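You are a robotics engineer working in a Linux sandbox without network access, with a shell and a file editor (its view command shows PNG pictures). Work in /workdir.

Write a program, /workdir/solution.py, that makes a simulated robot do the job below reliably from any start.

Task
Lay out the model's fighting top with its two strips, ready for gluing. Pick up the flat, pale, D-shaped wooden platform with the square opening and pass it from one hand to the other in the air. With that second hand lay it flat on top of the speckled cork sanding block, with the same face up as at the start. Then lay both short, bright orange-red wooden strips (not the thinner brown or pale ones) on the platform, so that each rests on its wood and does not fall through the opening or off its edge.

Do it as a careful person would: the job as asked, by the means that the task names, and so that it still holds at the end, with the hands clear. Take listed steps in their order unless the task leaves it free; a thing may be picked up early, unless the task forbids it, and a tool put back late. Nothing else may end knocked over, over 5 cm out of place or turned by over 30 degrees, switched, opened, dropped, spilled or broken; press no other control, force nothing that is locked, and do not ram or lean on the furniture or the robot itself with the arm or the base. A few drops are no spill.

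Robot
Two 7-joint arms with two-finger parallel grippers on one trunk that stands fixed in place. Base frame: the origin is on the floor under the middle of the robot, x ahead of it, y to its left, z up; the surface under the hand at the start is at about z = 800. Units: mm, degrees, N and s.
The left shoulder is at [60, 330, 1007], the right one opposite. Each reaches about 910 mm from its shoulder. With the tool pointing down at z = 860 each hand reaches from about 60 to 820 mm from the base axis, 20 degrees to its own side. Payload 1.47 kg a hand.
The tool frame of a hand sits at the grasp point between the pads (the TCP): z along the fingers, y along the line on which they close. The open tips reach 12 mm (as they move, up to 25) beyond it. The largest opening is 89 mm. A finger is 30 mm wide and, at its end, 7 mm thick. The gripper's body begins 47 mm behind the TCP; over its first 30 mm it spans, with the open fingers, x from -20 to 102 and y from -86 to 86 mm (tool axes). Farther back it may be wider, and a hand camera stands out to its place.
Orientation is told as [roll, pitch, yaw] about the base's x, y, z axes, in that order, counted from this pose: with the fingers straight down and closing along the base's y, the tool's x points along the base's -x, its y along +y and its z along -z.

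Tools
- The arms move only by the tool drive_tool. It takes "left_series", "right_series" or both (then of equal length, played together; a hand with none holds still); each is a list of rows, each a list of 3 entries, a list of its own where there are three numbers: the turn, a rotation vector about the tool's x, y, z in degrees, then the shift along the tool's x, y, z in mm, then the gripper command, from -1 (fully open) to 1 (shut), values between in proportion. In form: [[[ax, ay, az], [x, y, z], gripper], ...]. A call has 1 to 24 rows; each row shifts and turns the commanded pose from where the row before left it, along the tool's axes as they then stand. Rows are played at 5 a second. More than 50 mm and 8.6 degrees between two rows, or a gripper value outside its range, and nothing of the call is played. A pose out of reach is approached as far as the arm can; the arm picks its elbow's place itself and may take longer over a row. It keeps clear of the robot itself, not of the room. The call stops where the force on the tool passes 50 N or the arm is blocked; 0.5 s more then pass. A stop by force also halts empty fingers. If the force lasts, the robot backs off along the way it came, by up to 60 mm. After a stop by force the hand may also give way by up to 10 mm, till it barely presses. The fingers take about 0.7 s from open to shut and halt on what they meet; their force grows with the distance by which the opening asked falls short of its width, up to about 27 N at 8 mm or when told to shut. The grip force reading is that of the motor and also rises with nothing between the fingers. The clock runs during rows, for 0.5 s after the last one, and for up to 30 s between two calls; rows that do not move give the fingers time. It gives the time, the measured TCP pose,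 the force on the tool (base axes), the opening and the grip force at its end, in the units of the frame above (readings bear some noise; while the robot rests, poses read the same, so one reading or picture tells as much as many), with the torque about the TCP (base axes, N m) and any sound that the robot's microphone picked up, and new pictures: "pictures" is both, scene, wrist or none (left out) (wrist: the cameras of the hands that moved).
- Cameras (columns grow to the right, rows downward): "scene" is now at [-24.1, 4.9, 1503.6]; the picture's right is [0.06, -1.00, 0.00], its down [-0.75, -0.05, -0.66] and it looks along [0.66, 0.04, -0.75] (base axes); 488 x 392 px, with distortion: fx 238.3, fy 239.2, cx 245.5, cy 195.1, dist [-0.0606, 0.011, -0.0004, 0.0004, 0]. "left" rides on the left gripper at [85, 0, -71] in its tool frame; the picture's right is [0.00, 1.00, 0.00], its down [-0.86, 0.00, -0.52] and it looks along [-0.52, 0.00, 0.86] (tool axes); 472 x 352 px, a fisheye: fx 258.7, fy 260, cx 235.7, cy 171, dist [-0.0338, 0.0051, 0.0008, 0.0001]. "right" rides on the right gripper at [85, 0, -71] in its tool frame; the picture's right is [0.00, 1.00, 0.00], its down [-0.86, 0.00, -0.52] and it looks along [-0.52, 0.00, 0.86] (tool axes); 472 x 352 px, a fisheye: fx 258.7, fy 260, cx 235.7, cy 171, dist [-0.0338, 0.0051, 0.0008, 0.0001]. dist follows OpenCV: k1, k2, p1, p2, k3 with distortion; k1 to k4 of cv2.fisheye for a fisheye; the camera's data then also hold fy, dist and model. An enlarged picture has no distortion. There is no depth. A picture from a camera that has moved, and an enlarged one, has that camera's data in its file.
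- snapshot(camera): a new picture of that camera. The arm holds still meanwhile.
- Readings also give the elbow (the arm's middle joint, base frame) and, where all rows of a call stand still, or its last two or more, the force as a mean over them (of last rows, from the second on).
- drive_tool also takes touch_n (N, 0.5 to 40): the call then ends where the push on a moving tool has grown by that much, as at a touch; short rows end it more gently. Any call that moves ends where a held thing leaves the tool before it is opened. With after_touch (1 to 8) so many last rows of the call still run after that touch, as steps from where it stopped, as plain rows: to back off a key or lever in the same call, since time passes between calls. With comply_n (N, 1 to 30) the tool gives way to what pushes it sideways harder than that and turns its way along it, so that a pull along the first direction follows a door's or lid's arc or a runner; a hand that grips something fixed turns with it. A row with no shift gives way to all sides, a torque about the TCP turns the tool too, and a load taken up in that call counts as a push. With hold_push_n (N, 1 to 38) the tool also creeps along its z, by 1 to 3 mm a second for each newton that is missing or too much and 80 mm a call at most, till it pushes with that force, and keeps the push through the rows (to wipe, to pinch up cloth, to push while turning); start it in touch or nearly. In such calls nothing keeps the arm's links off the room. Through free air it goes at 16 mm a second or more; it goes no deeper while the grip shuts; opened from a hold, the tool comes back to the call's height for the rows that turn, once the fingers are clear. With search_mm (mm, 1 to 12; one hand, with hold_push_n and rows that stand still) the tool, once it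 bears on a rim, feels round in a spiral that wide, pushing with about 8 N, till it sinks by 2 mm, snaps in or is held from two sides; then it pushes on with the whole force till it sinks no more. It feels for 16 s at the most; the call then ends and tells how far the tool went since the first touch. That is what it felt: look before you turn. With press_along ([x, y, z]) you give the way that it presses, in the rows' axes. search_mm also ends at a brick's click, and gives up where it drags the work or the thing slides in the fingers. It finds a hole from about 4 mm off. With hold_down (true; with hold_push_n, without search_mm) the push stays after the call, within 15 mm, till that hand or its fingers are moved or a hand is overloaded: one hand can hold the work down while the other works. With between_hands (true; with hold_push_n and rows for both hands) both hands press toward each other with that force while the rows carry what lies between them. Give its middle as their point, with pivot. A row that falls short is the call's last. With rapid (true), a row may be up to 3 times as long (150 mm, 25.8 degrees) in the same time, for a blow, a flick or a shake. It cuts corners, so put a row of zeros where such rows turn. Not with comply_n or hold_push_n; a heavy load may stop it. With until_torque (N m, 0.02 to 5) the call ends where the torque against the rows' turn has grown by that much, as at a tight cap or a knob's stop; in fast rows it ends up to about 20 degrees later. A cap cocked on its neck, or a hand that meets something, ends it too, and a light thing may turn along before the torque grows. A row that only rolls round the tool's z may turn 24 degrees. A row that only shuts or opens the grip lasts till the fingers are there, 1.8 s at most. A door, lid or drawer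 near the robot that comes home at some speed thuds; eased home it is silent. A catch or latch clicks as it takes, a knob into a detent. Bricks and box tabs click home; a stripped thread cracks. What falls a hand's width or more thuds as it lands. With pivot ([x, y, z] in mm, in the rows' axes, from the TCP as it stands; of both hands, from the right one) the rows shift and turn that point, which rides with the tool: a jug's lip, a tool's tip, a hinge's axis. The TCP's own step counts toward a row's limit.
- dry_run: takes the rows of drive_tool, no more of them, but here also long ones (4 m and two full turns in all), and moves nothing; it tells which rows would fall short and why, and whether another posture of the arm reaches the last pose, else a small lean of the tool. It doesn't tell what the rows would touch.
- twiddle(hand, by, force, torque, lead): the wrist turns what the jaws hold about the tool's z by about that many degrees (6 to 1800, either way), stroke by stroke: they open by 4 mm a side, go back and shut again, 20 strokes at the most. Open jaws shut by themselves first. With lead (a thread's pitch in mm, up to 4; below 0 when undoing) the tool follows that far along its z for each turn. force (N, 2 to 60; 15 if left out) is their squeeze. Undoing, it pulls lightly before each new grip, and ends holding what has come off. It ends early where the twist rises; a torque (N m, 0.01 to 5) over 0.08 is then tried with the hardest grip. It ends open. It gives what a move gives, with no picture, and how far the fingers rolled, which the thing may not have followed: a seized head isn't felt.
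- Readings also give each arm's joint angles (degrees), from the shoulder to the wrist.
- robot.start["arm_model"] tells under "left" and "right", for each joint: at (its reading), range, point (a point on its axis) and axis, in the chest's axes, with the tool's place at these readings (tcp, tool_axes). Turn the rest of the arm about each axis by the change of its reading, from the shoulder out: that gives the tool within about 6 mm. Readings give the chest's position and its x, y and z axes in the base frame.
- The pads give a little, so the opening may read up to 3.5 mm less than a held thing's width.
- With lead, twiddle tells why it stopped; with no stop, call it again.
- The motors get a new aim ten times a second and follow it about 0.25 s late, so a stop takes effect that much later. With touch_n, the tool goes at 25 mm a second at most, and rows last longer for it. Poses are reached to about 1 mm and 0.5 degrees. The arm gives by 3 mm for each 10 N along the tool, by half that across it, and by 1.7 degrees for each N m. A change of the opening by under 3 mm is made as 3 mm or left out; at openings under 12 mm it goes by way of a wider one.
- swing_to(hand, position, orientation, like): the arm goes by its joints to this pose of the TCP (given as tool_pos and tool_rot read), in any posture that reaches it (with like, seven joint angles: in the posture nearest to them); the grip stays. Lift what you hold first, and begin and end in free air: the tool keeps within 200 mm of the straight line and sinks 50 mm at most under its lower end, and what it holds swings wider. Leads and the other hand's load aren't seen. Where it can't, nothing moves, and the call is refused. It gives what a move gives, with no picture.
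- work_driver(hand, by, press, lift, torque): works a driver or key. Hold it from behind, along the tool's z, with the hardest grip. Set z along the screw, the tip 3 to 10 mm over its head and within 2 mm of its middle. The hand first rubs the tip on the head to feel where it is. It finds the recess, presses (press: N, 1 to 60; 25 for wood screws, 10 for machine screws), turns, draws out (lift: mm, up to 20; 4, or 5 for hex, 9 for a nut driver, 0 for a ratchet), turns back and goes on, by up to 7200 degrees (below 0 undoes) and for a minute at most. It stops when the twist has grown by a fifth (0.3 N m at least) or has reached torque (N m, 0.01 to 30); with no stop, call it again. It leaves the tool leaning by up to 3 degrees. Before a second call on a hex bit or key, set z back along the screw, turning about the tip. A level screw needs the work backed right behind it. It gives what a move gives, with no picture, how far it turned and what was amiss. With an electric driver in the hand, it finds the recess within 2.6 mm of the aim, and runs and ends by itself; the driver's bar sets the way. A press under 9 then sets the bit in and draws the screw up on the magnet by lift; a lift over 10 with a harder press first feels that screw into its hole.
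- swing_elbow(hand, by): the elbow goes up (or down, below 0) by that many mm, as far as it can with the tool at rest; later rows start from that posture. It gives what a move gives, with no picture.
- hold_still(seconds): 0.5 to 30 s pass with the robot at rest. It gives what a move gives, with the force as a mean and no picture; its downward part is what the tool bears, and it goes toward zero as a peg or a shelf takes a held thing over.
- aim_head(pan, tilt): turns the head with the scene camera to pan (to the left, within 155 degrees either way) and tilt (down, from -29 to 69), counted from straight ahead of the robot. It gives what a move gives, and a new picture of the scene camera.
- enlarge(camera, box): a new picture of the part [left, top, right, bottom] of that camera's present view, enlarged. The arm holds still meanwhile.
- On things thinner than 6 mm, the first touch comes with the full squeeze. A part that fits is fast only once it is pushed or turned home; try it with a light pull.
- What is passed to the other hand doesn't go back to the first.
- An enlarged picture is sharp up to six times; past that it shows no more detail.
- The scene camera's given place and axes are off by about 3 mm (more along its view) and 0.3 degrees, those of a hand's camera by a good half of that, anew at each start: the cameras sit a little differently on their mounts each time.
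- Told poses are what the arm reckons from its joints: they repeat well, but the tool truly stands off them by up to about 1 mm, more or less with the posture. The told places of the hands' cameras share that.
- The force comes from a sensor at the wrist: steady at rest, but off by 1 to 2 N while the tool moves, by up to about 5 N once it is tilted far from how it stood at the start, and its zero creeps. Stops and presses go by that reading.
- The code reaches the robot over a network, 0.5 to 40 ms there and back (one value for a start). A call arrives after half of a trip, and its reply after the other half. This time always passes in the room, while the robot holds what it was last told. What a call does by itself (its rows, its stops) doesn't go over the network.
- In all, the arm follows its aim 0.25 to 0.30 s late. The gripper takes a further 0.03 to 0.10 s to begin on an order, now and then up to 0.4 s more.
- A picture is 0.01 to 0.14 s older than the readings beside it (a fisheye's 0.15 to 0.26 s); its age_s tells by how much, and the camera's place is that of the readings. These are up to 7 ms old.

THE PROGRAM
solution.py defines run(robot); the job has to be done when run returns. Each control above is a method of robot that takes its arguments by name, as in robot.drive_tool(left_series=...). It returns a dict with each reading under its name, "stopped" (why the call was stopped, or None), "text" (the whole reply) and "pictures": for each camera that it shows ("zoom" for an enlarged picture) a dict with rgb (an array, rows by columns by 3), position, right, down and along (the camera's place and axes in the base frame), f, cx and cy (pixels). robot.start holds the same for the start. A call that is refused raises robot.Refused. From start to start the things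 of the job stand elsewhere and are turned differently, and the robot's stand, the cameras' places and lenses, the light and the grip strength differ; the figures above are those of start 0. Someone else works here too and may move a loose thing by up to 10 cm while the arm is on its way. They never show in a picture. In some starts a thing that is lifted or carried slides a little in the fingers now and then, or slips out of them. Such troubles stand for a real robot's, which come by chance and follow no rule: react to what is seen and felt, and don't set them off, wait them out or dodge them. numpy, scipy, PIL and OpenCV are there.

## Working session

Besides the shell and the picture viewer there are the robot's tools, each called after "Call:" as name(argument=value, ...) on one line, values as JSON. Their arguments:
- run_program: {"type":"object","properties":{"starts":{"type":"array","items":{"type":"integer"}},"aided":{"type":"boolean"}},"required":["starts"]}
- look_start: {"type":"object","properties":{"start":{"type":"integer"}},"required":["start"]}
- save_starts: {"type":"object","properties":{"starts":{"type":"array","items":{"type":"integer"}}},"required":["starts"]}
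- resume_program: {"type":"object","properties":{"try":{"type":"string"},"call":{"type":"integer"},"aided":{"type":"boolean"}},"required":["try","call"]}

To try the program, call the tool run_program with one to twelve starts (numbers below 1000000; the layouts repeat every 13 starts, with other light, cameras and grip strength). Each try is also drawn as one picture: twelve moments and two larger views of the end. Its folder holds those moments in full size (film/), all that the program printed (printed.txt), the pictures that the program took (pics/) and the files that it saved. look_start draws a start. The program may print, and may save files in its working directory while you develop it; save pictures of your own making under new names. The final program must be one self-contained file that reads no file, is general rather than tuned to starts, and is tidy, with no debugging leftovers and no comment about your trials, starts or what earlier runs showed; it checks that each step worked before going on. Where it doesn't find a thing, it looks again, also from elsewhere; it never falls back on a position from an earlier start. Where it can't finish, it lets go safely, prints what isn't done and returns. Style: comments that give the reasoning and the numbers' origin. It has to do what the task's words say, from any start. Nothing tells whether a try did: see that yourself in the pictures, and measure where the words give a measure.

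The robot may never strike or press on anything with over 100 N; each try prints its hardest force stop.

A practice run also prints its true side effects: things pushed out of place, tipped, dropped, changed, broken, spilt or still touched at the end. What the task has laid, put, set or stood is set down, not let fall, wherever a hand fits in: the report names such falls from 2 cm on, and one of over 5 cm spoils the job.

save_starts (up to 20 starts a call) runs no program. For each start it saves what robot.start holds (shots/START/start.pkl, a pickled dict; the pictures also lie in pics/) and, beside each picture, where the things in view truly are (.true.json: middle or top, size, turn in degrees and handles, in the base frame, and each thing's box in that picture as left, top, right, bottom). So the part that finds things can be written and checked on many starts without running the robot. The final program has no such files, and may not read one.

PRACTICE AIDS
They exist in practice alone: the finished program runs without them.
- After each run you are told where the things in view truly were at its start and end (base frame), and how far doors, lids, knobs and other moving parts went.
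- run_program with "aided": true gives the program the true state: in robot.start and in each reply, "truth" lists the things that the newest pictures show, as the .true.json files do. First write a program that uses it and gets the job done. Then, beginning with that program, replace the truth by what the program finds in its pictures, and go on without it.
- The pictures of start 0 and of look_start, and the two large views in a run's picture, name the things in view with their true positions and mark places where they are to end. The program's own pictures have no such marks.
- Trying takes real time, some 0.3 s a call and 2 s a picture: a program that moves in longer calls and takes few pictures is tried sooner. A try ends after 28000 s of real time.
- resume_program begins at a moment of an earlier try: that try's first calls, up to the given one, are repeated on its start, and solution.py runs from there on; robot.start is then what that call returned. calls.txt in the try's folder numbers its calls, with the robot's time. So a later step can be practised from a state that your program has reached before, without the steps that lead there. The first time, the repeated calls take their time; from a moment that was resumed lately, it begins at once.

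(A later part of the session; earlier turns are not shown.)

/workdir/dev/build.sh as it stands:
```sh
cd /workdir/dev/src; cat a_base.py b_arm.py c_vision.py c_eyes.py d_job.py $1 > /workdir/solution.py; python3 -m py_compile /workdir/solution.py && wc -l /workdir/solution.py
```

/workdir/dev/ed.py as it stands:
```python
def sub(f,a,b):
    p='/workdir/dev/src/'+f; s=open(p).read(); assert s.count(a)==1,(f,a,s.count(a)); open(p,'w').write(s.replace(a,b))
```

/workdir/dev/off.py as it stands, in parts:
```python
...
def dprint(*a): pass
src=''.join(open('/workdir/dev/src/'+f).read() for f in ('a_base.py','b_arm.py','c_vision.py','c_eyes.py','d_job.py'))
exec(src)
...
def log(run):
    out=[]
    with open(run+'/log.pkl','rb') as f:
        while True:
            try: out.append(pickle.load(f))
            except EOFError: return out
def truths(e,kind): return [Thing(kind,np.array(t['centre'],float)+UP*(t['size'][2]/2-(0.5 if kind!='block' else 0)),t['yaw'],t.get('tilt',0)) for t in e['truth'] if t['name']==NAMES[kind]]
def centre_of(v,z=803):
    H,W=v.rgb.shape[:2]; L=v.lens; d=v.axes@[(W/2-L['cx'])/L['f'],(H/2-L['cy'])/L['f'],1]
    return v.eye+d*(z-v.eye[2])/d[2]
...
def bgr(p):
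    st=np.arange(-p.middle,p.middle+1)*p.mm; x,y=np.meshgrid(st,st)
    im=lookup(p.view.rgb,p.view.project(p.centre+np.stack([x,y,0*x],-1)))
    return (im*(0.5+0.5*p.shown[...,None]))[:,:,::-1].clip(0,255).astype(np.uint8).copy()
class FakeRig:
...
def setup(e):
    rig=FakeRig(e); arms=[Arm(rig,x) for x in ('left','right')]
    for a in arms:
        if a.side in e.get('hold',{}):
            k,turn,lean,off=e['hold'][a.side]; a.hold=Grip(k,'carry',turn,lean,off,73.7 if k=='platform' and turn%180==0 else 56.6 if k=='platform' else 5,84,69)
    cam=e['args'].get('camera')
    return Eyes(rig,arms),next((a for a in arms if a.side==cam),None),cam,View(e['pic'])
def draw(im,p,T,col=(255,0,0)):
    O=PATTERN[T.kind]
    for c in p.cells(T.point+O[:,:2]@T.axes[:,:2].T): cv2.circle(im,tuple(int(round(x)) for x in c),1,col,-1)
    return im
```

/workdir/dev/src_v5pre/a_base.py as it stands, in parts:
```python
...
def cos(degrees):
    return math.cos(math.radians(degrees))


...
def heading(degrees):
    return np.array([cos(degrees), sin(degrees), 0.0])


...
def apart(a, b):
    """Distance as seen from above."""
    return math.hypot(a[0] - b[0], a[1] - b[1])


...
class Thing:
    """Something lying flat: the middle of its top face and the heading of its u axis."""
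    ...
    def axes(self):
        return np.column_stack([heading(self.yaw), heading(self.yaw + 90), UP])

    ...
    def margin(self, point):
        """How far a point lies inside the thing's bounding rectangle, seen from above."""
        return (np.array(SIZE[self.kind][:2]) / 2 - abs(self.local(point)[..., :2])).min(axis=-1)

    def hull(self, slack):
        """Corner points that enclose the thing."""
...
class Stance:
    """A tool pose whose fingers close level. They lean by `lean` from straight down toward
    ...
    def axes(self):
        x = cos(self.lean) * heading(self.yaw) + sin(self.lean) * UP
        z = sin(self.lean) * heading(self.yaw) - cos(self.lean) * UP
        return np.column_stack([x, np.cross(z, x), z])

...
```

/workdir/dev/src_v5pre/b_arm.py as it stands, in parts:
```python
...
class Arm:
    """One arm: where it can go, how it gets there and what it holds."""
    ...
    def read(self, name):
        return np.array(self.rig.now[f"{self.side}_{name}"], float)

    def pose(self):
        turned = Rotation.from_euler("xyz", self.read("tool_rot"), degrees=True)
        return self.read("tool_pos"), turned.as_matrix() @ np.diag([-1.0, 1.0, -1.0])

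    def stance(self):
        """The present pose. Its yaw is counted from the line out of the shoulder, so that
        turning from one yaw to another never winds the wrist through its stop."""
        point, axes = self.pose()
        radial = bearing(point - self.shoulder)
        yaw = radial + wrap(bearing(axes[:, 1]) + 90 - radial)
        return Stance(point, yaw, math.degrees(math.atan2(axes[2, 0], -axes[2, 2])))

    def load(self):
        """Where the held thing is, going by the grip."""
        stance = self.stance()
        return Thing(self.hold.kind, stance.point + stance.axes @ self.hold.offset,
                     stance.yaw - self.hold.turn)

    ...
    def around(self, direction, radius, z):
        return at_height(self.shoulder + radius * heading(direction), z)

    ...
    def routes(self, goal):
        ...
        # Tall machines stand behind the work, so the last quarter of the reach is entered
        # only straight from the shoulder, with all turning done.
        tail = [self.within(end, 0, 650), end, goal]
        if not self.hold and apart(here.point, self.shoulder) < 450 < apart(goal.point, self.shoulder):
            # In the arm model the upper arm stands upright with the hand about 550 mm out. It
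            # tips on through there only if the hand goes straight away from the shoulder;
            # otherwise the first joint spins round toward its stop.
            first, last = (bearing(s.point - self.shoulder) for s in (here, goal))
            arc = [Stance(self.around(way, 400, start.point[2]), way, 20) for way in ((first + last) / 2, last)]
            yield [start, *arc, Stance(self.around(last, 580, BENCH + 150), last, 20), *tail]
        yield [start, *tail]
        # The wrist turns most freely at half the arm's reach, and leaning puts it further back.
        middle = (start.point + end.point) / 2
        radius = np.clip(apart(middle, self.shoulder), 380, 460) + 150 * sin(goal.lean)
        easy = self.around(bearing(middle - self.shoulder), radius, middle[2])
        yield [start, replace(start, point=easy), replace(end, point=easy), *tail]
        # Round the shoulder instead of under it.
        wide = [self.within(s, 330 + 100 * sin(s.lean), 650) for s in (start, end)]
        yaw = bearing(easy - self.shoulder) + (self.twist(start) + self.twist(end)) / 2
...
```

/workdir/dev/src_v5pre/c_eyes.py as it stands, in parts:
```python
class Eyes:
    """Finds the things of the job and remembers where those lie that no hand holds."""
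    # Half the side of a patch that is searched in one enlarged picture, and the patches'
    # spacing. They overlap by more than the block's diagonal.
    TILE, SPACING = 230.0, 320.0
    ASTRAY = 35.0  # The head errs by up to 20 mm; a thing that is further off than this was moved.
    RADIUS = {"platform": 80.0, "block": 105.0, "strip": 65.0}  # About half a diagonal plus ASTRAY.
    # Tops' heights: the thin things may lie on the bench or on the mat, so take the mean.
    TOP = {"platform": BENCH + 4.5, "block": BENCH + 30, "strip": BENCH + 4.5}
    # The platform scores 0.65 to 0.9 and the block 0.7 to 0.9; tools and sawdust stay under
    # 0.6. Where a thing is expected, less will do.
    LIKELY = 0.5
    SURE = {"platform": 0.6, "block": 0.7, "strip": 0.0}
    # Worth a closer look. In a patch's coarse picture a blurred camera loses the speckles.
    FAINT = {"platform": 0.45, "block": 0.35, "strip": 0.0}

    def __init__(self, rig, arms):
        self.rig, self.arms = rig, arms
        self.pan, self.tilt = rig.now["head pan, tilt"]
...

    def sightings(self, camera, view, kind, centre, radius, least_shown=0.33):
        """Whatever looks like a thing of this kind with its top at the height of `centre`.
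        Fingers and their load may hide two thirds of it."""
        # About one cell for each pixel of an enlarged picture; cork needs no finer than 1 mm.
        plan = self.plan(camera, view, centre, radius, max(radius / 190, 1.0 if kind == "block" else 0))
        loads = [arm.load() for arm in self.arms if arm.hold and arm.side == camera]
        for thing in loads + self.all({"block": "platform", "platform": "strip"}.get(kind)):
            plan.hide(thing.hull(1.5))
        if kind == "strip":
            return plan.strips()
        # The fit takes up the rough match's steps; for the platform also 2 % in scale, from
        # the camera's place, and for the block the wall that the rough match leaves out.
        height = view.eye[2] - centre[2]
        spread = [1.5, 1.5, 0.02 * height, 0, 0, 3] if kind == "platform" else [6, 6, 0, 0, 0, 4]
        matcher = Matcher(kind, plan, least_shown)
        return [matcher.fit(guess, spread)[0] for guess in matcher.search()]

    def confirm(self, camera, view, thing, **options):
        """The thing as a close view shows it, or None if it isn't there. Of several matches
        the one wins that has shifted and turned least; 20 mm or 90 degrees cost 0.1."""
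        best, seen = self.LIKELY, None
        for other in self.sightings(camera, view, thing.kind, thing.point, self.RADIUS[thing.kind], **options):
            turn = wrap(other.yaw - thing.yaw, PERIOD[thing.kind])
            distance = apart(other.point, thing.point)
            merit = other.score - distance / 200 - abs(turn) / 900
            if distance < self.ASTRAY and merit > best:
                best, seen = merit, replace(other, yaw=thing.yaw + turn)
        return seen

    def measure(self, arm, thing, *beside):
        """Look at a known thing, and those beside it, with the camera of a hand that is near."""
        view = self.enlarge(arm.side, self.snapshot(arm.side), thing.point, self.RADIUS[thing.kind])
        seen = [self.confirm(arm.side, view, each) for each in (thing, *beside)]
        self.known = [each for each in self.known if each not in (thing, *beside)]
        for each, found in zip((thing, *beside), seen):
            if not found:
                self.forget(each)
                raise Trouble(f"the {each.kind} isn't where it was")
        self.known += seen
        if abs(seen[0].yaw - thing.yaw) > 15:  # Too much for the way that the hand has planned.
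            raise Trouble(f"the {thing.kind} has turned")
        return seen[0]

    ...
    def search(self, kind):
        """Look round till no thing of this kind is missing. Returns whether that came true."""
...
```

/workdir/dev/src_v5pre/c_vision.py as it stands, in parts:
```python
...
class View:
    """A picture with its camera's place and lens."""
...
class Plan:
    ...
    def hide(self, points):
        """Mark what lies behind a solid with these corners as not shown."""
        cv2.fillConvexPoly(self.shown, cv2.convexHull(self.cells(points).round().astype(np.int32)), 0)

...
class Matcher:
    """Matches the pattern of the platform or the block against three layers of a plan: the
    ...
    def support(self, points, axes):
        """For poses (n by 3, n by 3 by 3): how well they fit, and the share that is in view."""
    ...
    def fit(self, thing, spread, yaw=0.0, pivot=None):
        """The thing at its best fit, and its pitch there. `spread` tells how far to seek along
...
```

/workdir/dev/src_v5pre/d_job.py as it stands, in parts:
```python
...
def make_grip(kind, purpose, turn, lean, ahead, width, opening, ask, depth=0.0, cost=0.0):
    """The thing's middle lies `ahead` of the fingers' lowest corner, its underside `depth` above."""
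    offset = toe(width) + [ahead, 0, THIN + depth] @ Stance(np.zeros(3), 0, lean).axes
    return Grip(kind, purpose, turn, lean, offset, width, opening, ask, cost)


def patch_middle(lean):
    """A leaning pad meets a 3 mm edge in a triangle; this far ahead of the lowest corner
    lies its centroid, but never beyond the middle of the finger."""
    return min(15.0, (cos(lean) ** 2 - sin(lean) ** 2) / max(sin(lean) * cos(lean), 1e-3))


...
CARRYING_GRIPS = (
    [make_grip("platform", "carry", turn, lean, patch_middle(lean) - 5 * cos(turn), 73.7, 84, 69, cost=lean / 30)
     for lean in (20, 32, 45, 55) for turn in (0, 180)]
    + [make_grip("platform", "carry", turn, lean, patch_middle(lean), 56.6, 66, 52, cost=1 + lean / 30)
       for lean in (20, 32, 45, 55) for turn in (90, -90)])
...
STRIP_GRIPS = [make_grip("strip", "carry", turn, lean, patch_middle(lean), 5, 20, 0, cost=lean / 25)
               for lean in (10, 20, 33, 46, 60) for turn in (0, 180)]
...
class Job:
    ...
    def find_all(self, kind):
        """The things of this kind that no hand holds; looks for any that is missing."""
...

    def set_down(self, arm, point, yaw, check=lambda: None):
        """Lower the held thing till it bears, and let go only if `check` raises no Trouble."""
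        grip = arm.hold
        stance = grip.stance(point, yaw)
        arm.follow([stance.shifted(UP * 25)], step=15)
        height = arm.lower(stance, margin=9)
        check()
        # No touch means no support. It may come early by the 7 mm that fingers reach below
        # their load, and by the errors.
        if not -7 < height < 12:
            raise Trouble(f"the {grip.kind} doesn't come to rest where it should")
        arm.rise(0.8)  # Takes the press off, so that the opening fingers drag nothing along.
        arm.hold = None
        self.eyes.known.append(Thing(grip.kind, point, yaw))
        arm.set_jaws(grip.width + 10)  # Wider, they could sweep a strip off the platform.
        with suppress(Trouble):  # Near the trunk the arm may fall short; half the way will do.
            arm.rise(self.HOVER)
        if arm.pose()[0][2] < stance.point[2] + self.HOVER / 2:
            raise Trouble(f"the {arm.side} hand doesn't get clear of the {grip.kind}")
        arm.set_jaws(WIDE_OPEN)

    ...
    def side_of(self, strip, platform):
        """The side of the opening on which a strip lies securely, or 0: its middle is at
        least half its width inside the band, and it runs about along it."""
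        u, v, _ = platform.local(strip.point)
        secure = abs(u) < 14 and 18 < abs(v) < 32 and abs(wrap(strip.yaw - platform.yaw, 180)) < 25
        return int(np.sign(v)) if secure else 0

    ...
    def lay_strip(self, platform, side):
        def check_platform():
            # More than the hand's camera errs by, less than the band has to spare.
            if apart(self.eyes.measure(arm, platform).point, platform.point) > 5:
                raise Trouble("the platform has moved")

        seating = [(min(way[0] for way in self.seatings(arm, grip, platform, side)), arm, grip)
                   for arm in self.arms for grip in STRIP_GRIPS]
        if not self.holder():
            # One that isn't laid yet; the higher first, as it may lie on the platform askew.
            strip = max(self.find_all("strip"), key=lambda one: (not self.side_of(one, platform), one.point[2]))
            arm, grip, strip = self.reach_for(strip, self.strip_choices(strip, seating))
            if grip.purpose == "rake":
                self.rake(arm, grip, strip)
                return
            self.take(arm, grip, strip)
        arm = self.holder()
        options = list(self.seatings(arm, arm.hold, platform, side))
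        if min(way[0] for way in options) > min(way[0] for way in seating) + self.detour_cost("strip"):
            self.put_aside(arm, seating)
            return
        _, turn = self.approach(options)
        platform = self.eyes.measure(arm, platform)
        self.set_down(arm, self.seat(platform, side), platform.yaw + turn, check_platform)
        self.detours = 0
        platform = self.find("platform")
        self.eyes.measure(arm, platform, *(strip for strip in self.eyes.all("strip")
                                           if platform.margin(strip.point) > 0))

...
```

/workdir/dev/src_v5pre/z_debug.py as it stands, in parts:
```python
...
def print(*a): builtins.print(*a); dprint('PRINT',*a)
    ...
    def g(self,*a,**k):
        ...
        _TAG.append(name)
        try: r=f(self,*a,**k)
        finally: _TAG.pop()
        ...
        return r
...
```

```bash
cd /workdir; cat > dev/chk121c.py <<'E'
exec(open('/workdir/dev/off.py').read())
import json
from PIL import Image
d='runs/048_start121/pics/'
def pic(n):
    p=json.load(open(d+n+'.json')); p['rgb']=np.array(Image.open(d+n+'.png').convert('RGB')); return p
L=[e for e in log('runs/049_start121') if e['name']=='snapshot' and e['args']['camera']=='right']
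e0=L[0]; _,arm,_,V0=setup(e0); P0,A0=arm.pose(); C=A0.T@V0.axes; M0=A0.T@(V0.eye-P0); print('mount',M0, C.round(2).tolist()); print('widths',[x['now']['right_width'] for x in L])
r=np.random.default_rng(1); ims=[]
for w,z in (('173_right','174_zoom'),('194_right','195_zoom'),('247_right','248_zoom')):
    W=View(pic(w)); V=View(pic(z)); A=W.axes@np.linalg.inv(C); P=W.eye-A@M0
    out=[]
    for k in range(10):
        now={'right_tool_pos':P,'right_tool_rot':Rotation.from_matrix(A@np.diag([-1,1,-1])).as_euler('xyz',degrees=True),'right_width':r.uniform(3.5,5.5),'chest position':[0,0,1007],'head pan, tilt':[0,49]}
        rig=FakeRig({'now':now}); arm=Arm(rig,'right'); st=arm.stance()
        arm.hold=min(STRIP_GRIPS,key=lambda g:abs(g.lean-st.lean)); e=Eyes(rig,[arm])
        T=Thing('platform',np.array([451,-42,833.])+[*r.normal(0,1,2),0],-162+r.normal(0,.7)); e.known=[Thing('strip',np.array([456,-66,836.])+[*r.normal(0,2.5,2),0],-162+r.normal(0,1))]
        S=e.sightings('right',V,'platform',T.point,80)
        plan=e.plan('right',V,T.point,80,80/190)
        for t in [arm.load()]+e.known: plan.hide(t.hull(1.5))
        M=Matcher('platform',plan,0.33); F=M.fit(T,[1.5,1.5,0.02*(V.eye[2]-833),0,0,3])[0]; sh=M.support(F.point[None],F.axes[None])[1][0]
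        out.append(f'{S[0].score:.2f}({apart(S[0].point,T.point):.0f})/{F.score:.2f}[{sh:.2f}]')
    print(z,P,' '.join(out)); ims.append(draw(bgr(plan),plan,F))
cv2.imwrite('/tmp/m.png',cv2.resize(np.hstack(ims),None,fx=1.5,fy=1.5))
E
python dev/chk121c.py
```

```text
mount [ 84.1  -0.5 -70.3] [[0.0, -0.86, -0.52], [1.0, 0.0, 0.0], [-0.0, -0.52, 0.86]]
widths [88.9, 73.9, 73.9, 88.9, 88.9, 88.4, 5.3, 5.3, 88.9, 88.9, 4.8, 4.8, 88.9]
174_zoom [445.3 -19.5 861. ] 0.84(1)/0.84[0.44] 0.87(1)/0.87[0.40] 0.67(2)/0.84[0.45] 0.83(1)/0.84[0.46] 0.78(1)/0.78[0.37] 0.86(3)/0.86[0.35] 0.67(3)/0.77[0.43] 0.84(2)/0.83[0.45] 0.84(2)/0.84[0.44] 0.59(2)/0.85[0.35]
195_zoom [445.9 -19.3 861.1] 0.83(2)/0.84[0.44] 0.45(13)/0.86[0.34] 0.84(2)/0.84[0.44] 0.82(1)/0.82[0.47] 0.84(2)/0.84[0.43] 0.76(3)/0.77[0.43] 0.84(1)/0.84[0.43] 0.76(3)/0.76[0.35] 0.84(2)/0.84[0.44] 0.82(2)/0.83[0.44]
248_zoom [447.9 -18.4 859.4] 0.62(2)/0.79[0.44] 0.61(3)/0.89[0.36] 0.81(3)/0.84[0.49] 0.83(2)/0.84[0.47] 0.84(2)/0.85[0.47] 0.81(3)/0.85[0.45] 0.84(2)/0.84[0.46] 0.81(1)/0.82[0.50] 0.83(1)/0.84[0.47] 0.87(2)/0.87[0.37]
```

View /tmp/m.png

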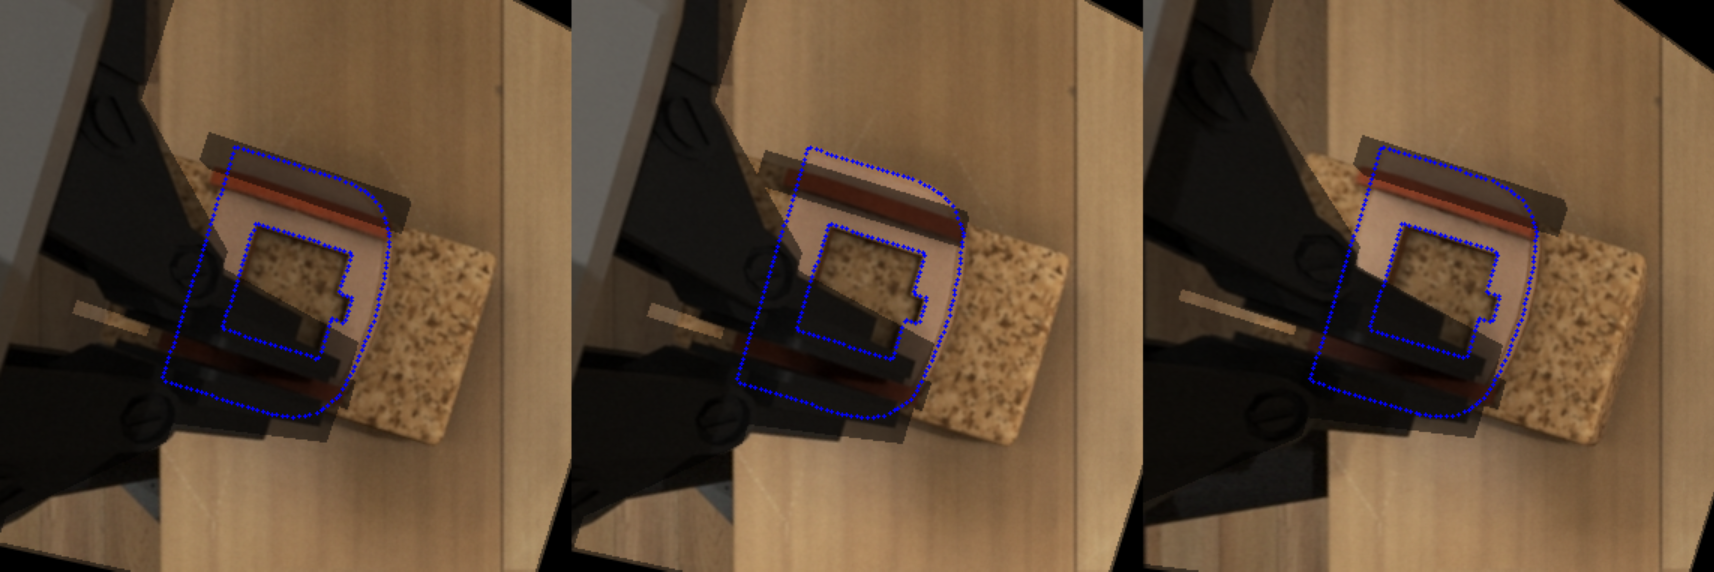

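```bash
cd /workdir; PYTHONPATH=dev:$PYTHONPATH python - <<'E'
from ed import sub
sub('b_arm.py','''            arc = [Stance(self.around(way, 400, start.point[2]), way, 20) for way in ((first + last) / 2, last)]
''','''            arc = [Stance(self.around(way, 400, start.point[2]), way, 20)
                   for way in ((first + last) / 2, last)]
''')
sub('c_eyes.py','''        best, seen = self.LIKELY, None
        for other in self.sightings(camera, view, thing.kind, thing.point, self.RADIUS[thing.kind], **options):
''','''        best, seen, radius = self.LIKELY, None, self.RADIUS[thing.kind]
        for other in self.sightings(camera, view, thing.kind, thing.point, radius, **options):
''')
sub('d_job.py','''    [make_grip("platform", "carry", turn, lean, patch_middle(lean) - 5 * cos(turn), 73.7, 84, 69, cost=lean / 30)
''','''    [make_grip("platform", "carry", turn, lean, patch_middle(lean) - 5 * cos(turn), 73.7, 84, 69,
               cost=lean / 30)
''')
sub('d_job.py','''            strip = max(self.find_all("strip"), key=lambda one: (not self.side_of(one, platform), one.point[2]))
''','''            strip = max(self.find_all("strip"),
                        key=lambda one: (not self.side_of(one, platform), one.point[2]))
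''')
sub('c_eyes.py','''least_shown=0.33):
        """Whatever looks like a thing of this kind with its top at the height of `centre`.
        Fingers and their load may hide two thirds of it."""
''','''least_shown=0.33, expected=None):
        """Whatever looks like a thing of this kind with its top at the height of `centre`.
        Fingers and their load may hide two thirds of it."""
''')
sub('c_eyes.py','''        return [matcher.fit(guess, spread)[0] for guess in matcher.search()]
''','''        guesses = matcher.search()
        if expected and kind == "platform":  # A strip's edge on it can lead the rough match astray.
            guesses.append(expected)
        return [matcher.fit(guess, spread)[0] for guess in guesses]
''')
sub('c_eyes.py','''        seen = [self.confirm(arm.side, view, each) for each in (thing, *beside)]
''','''        seen = [self.confirm(arm.side, view, each, expected=each) for each in (thing, *beside)]
''')
E
cat > dev/expect.py <<'E'
exec(open('/workdir/dev/off.py').read())
from multiprocessing import Pool
import os,collections
cv2.setNumThreads(1)
def one(run):
    out=[]; r=np.random.default_rng(0)
    try: L=log(run)
    except Exception: return out
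    for e in L:
        if e['name']!='enlarge' or not e['tag'].endswith('measure') or e['args']['camera']=='scene': continue
        P=truths(e,'platform')
        if not P: continue
        P=P[0]; eyes,arm,cam,V=setup(e)
        if arm.hold and arm.hold.kind=='platform' or P.score>3 or apart(centre_of(V,P.point[2]),P.point)>30: continue
        S=[s for s in truths(e,'strip') if s.point[2]<842 and P.margin(s.point)>0 and not(arm.hold and apart(s.point,arm.load().point)<12)]
        what='pressed' if 'set_down' in e['tag'] else 'other'
        for shift in (0,0,9,15,25,45):
            eyes.known=[replace(s,point=s.point+[*r.normal(0,2.5,2),0]) for s in S]
            T=Thing('platform',P.point+shift*heading(r.uniform(0,360))+[*r.normal(0,1,2),0],P.yaw+r.normal(0,1 if not shift else 4))
            res=[eyes.confirm(cam,V,T,**k) for k in ({},{'expected':T})]
            out.append((what,shift,*['none' if x is None else 'right' if apart(x.point,P.point)<5.5 else 'WRONG' for x in res]))
    return out
runs=sorted(glob.glob('runs/04[79]_*')+glob.glob('runs/03[5-8]_*'))
runs=[x for x in runs if os.path.exists(x+'/log.pkl')][-22:]
print(len(runs),os.cpu_count())
with Pool(min(8,os.cpu_count())) as p: R=sum(p.map(one,runs,1),[])
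for k,v in sorted(collections.Counter(R).items()): print(k,v)
E
OMP_NUM_THREADS=1 OPENBLAS_NUM_THREADS=1 timeout 560 python dev/expect.py
```

```text
22 2
```

```bash
cd /workdir; pkill -f dev/expect.py; sed -i 's/\[-22:\]/[-14:]/; s/for shift in (0,0,9,15,25,45):/for shift in ((0,0,9,15,25,45) if what=="pressed" else (0,int(r.choice([9,15,25,45])))):/' dev/expect.py; OMP_NUM_THREADS=1 OPENBLAS_NUM_THREADS=1 timeout 3000 python dev/expect.py > /tmp/expect.txt 2>&1; cat /tmp/expect.txt
```

```text
14 2
('other', 0, 'right', 'right') 92
('other', 9, 'right', 'right') 32
('other', 15, 'right', 'right') 3
('other', 25, 'right', 'right') 37
('other', 45, 'none', 'none') 20
('pressed', 0, 'none', 'right') 2
('pressed', 0, 'right', 'right') 50
('pressed', 9, 'right', 'right') 26
('pressed', 15, 'right', 'right') 26
('pressed', 25, 'none', 'none') 2
('pressed', 25, 'right', 'right') 24
('pressed', 45, 'none', 'none') 26
```

```bash
cd /workdir; sh dev/build.sh; awk 'length>110' solution.py | wc -l; grep -c -E "truth|dprint|debug|open\(" solution.py; cp solution.py dev/final_v6.py; rm -rf dev/src_v6; cp -r dev/src dev/src_v6; md5sum solution.py; diff dev/final_v5.py solution.py
```

```text
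1368 /workdir/solution.py
0
0
f1125d76984771e6991eefc41e2633fb  solution.py
323c323,324
<             arc = [Stance(self.around(way, 400, start.point[2]), way, 20) for way in ((first + last) / 2, last)]
---
>             arc = [Stance(self.around(way, 400, start.point[2]), way, 20)
>                    for way in ((first + last) / 2, last)]
707c708
<     def sightings(self, camera, view, kind, centre, radius, least_shown=0.33):
---
>     def sightings(self, camera, view, kind, centre, radius, least_shown=0.33, expected=None):
722c723,726
<         return [matcher.fit(guess, spread)[0] for guess in matcher.search()]
---
>         guesses = matcher.search()
>         if expected and kind == "platform":  # A strip's edge on it can lead the rough match astray.
>             guesses.append(expected)
>         return [matcher.fit(guess, spread)[0] for guess in guesses]
727,728c731,732
<         best, seen = self.LIKELY, None
<         for other in self.sightings(camera, view, thing.kind, thing.point, self.RADIUS[thing.kind], **options):
---
>         best, seen, radius = self.LIKELY, None, self.RADIUS[thing.kind]
>         for other in self.sightings(camera, view, thing.kind, thing.point, radius, **options):
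739c743
<         seen = [self.confirm(arm.side, view, each) for each in (thing, *beside)]
---
>         seen = [self.confirm(arm.side, view, each, expected=each) for each in (thing, *beside)]
906c910,911
<     [make_grip("platform", "carry", turn, lean, patch_middle(lean) - 5 * cos(turn), 73.7, 84, 69, cost=lean / 30)
---
>     [make_grip("platform", "carry", turn, lean, patch_middle(lean) - 5 * cos(turn), 73.7, 84, 69,
>                cost=lean / 30)
1260c1265,1266
<             strip = max(self.find_all("strip"), key=lambda one: (not self.side_of(one, platform), one.point[2]))
---
>             strip = max(self.find_all("strip"),
>                         key=lambda one: (not self.side_of(one, platform), one.point[2]))
```

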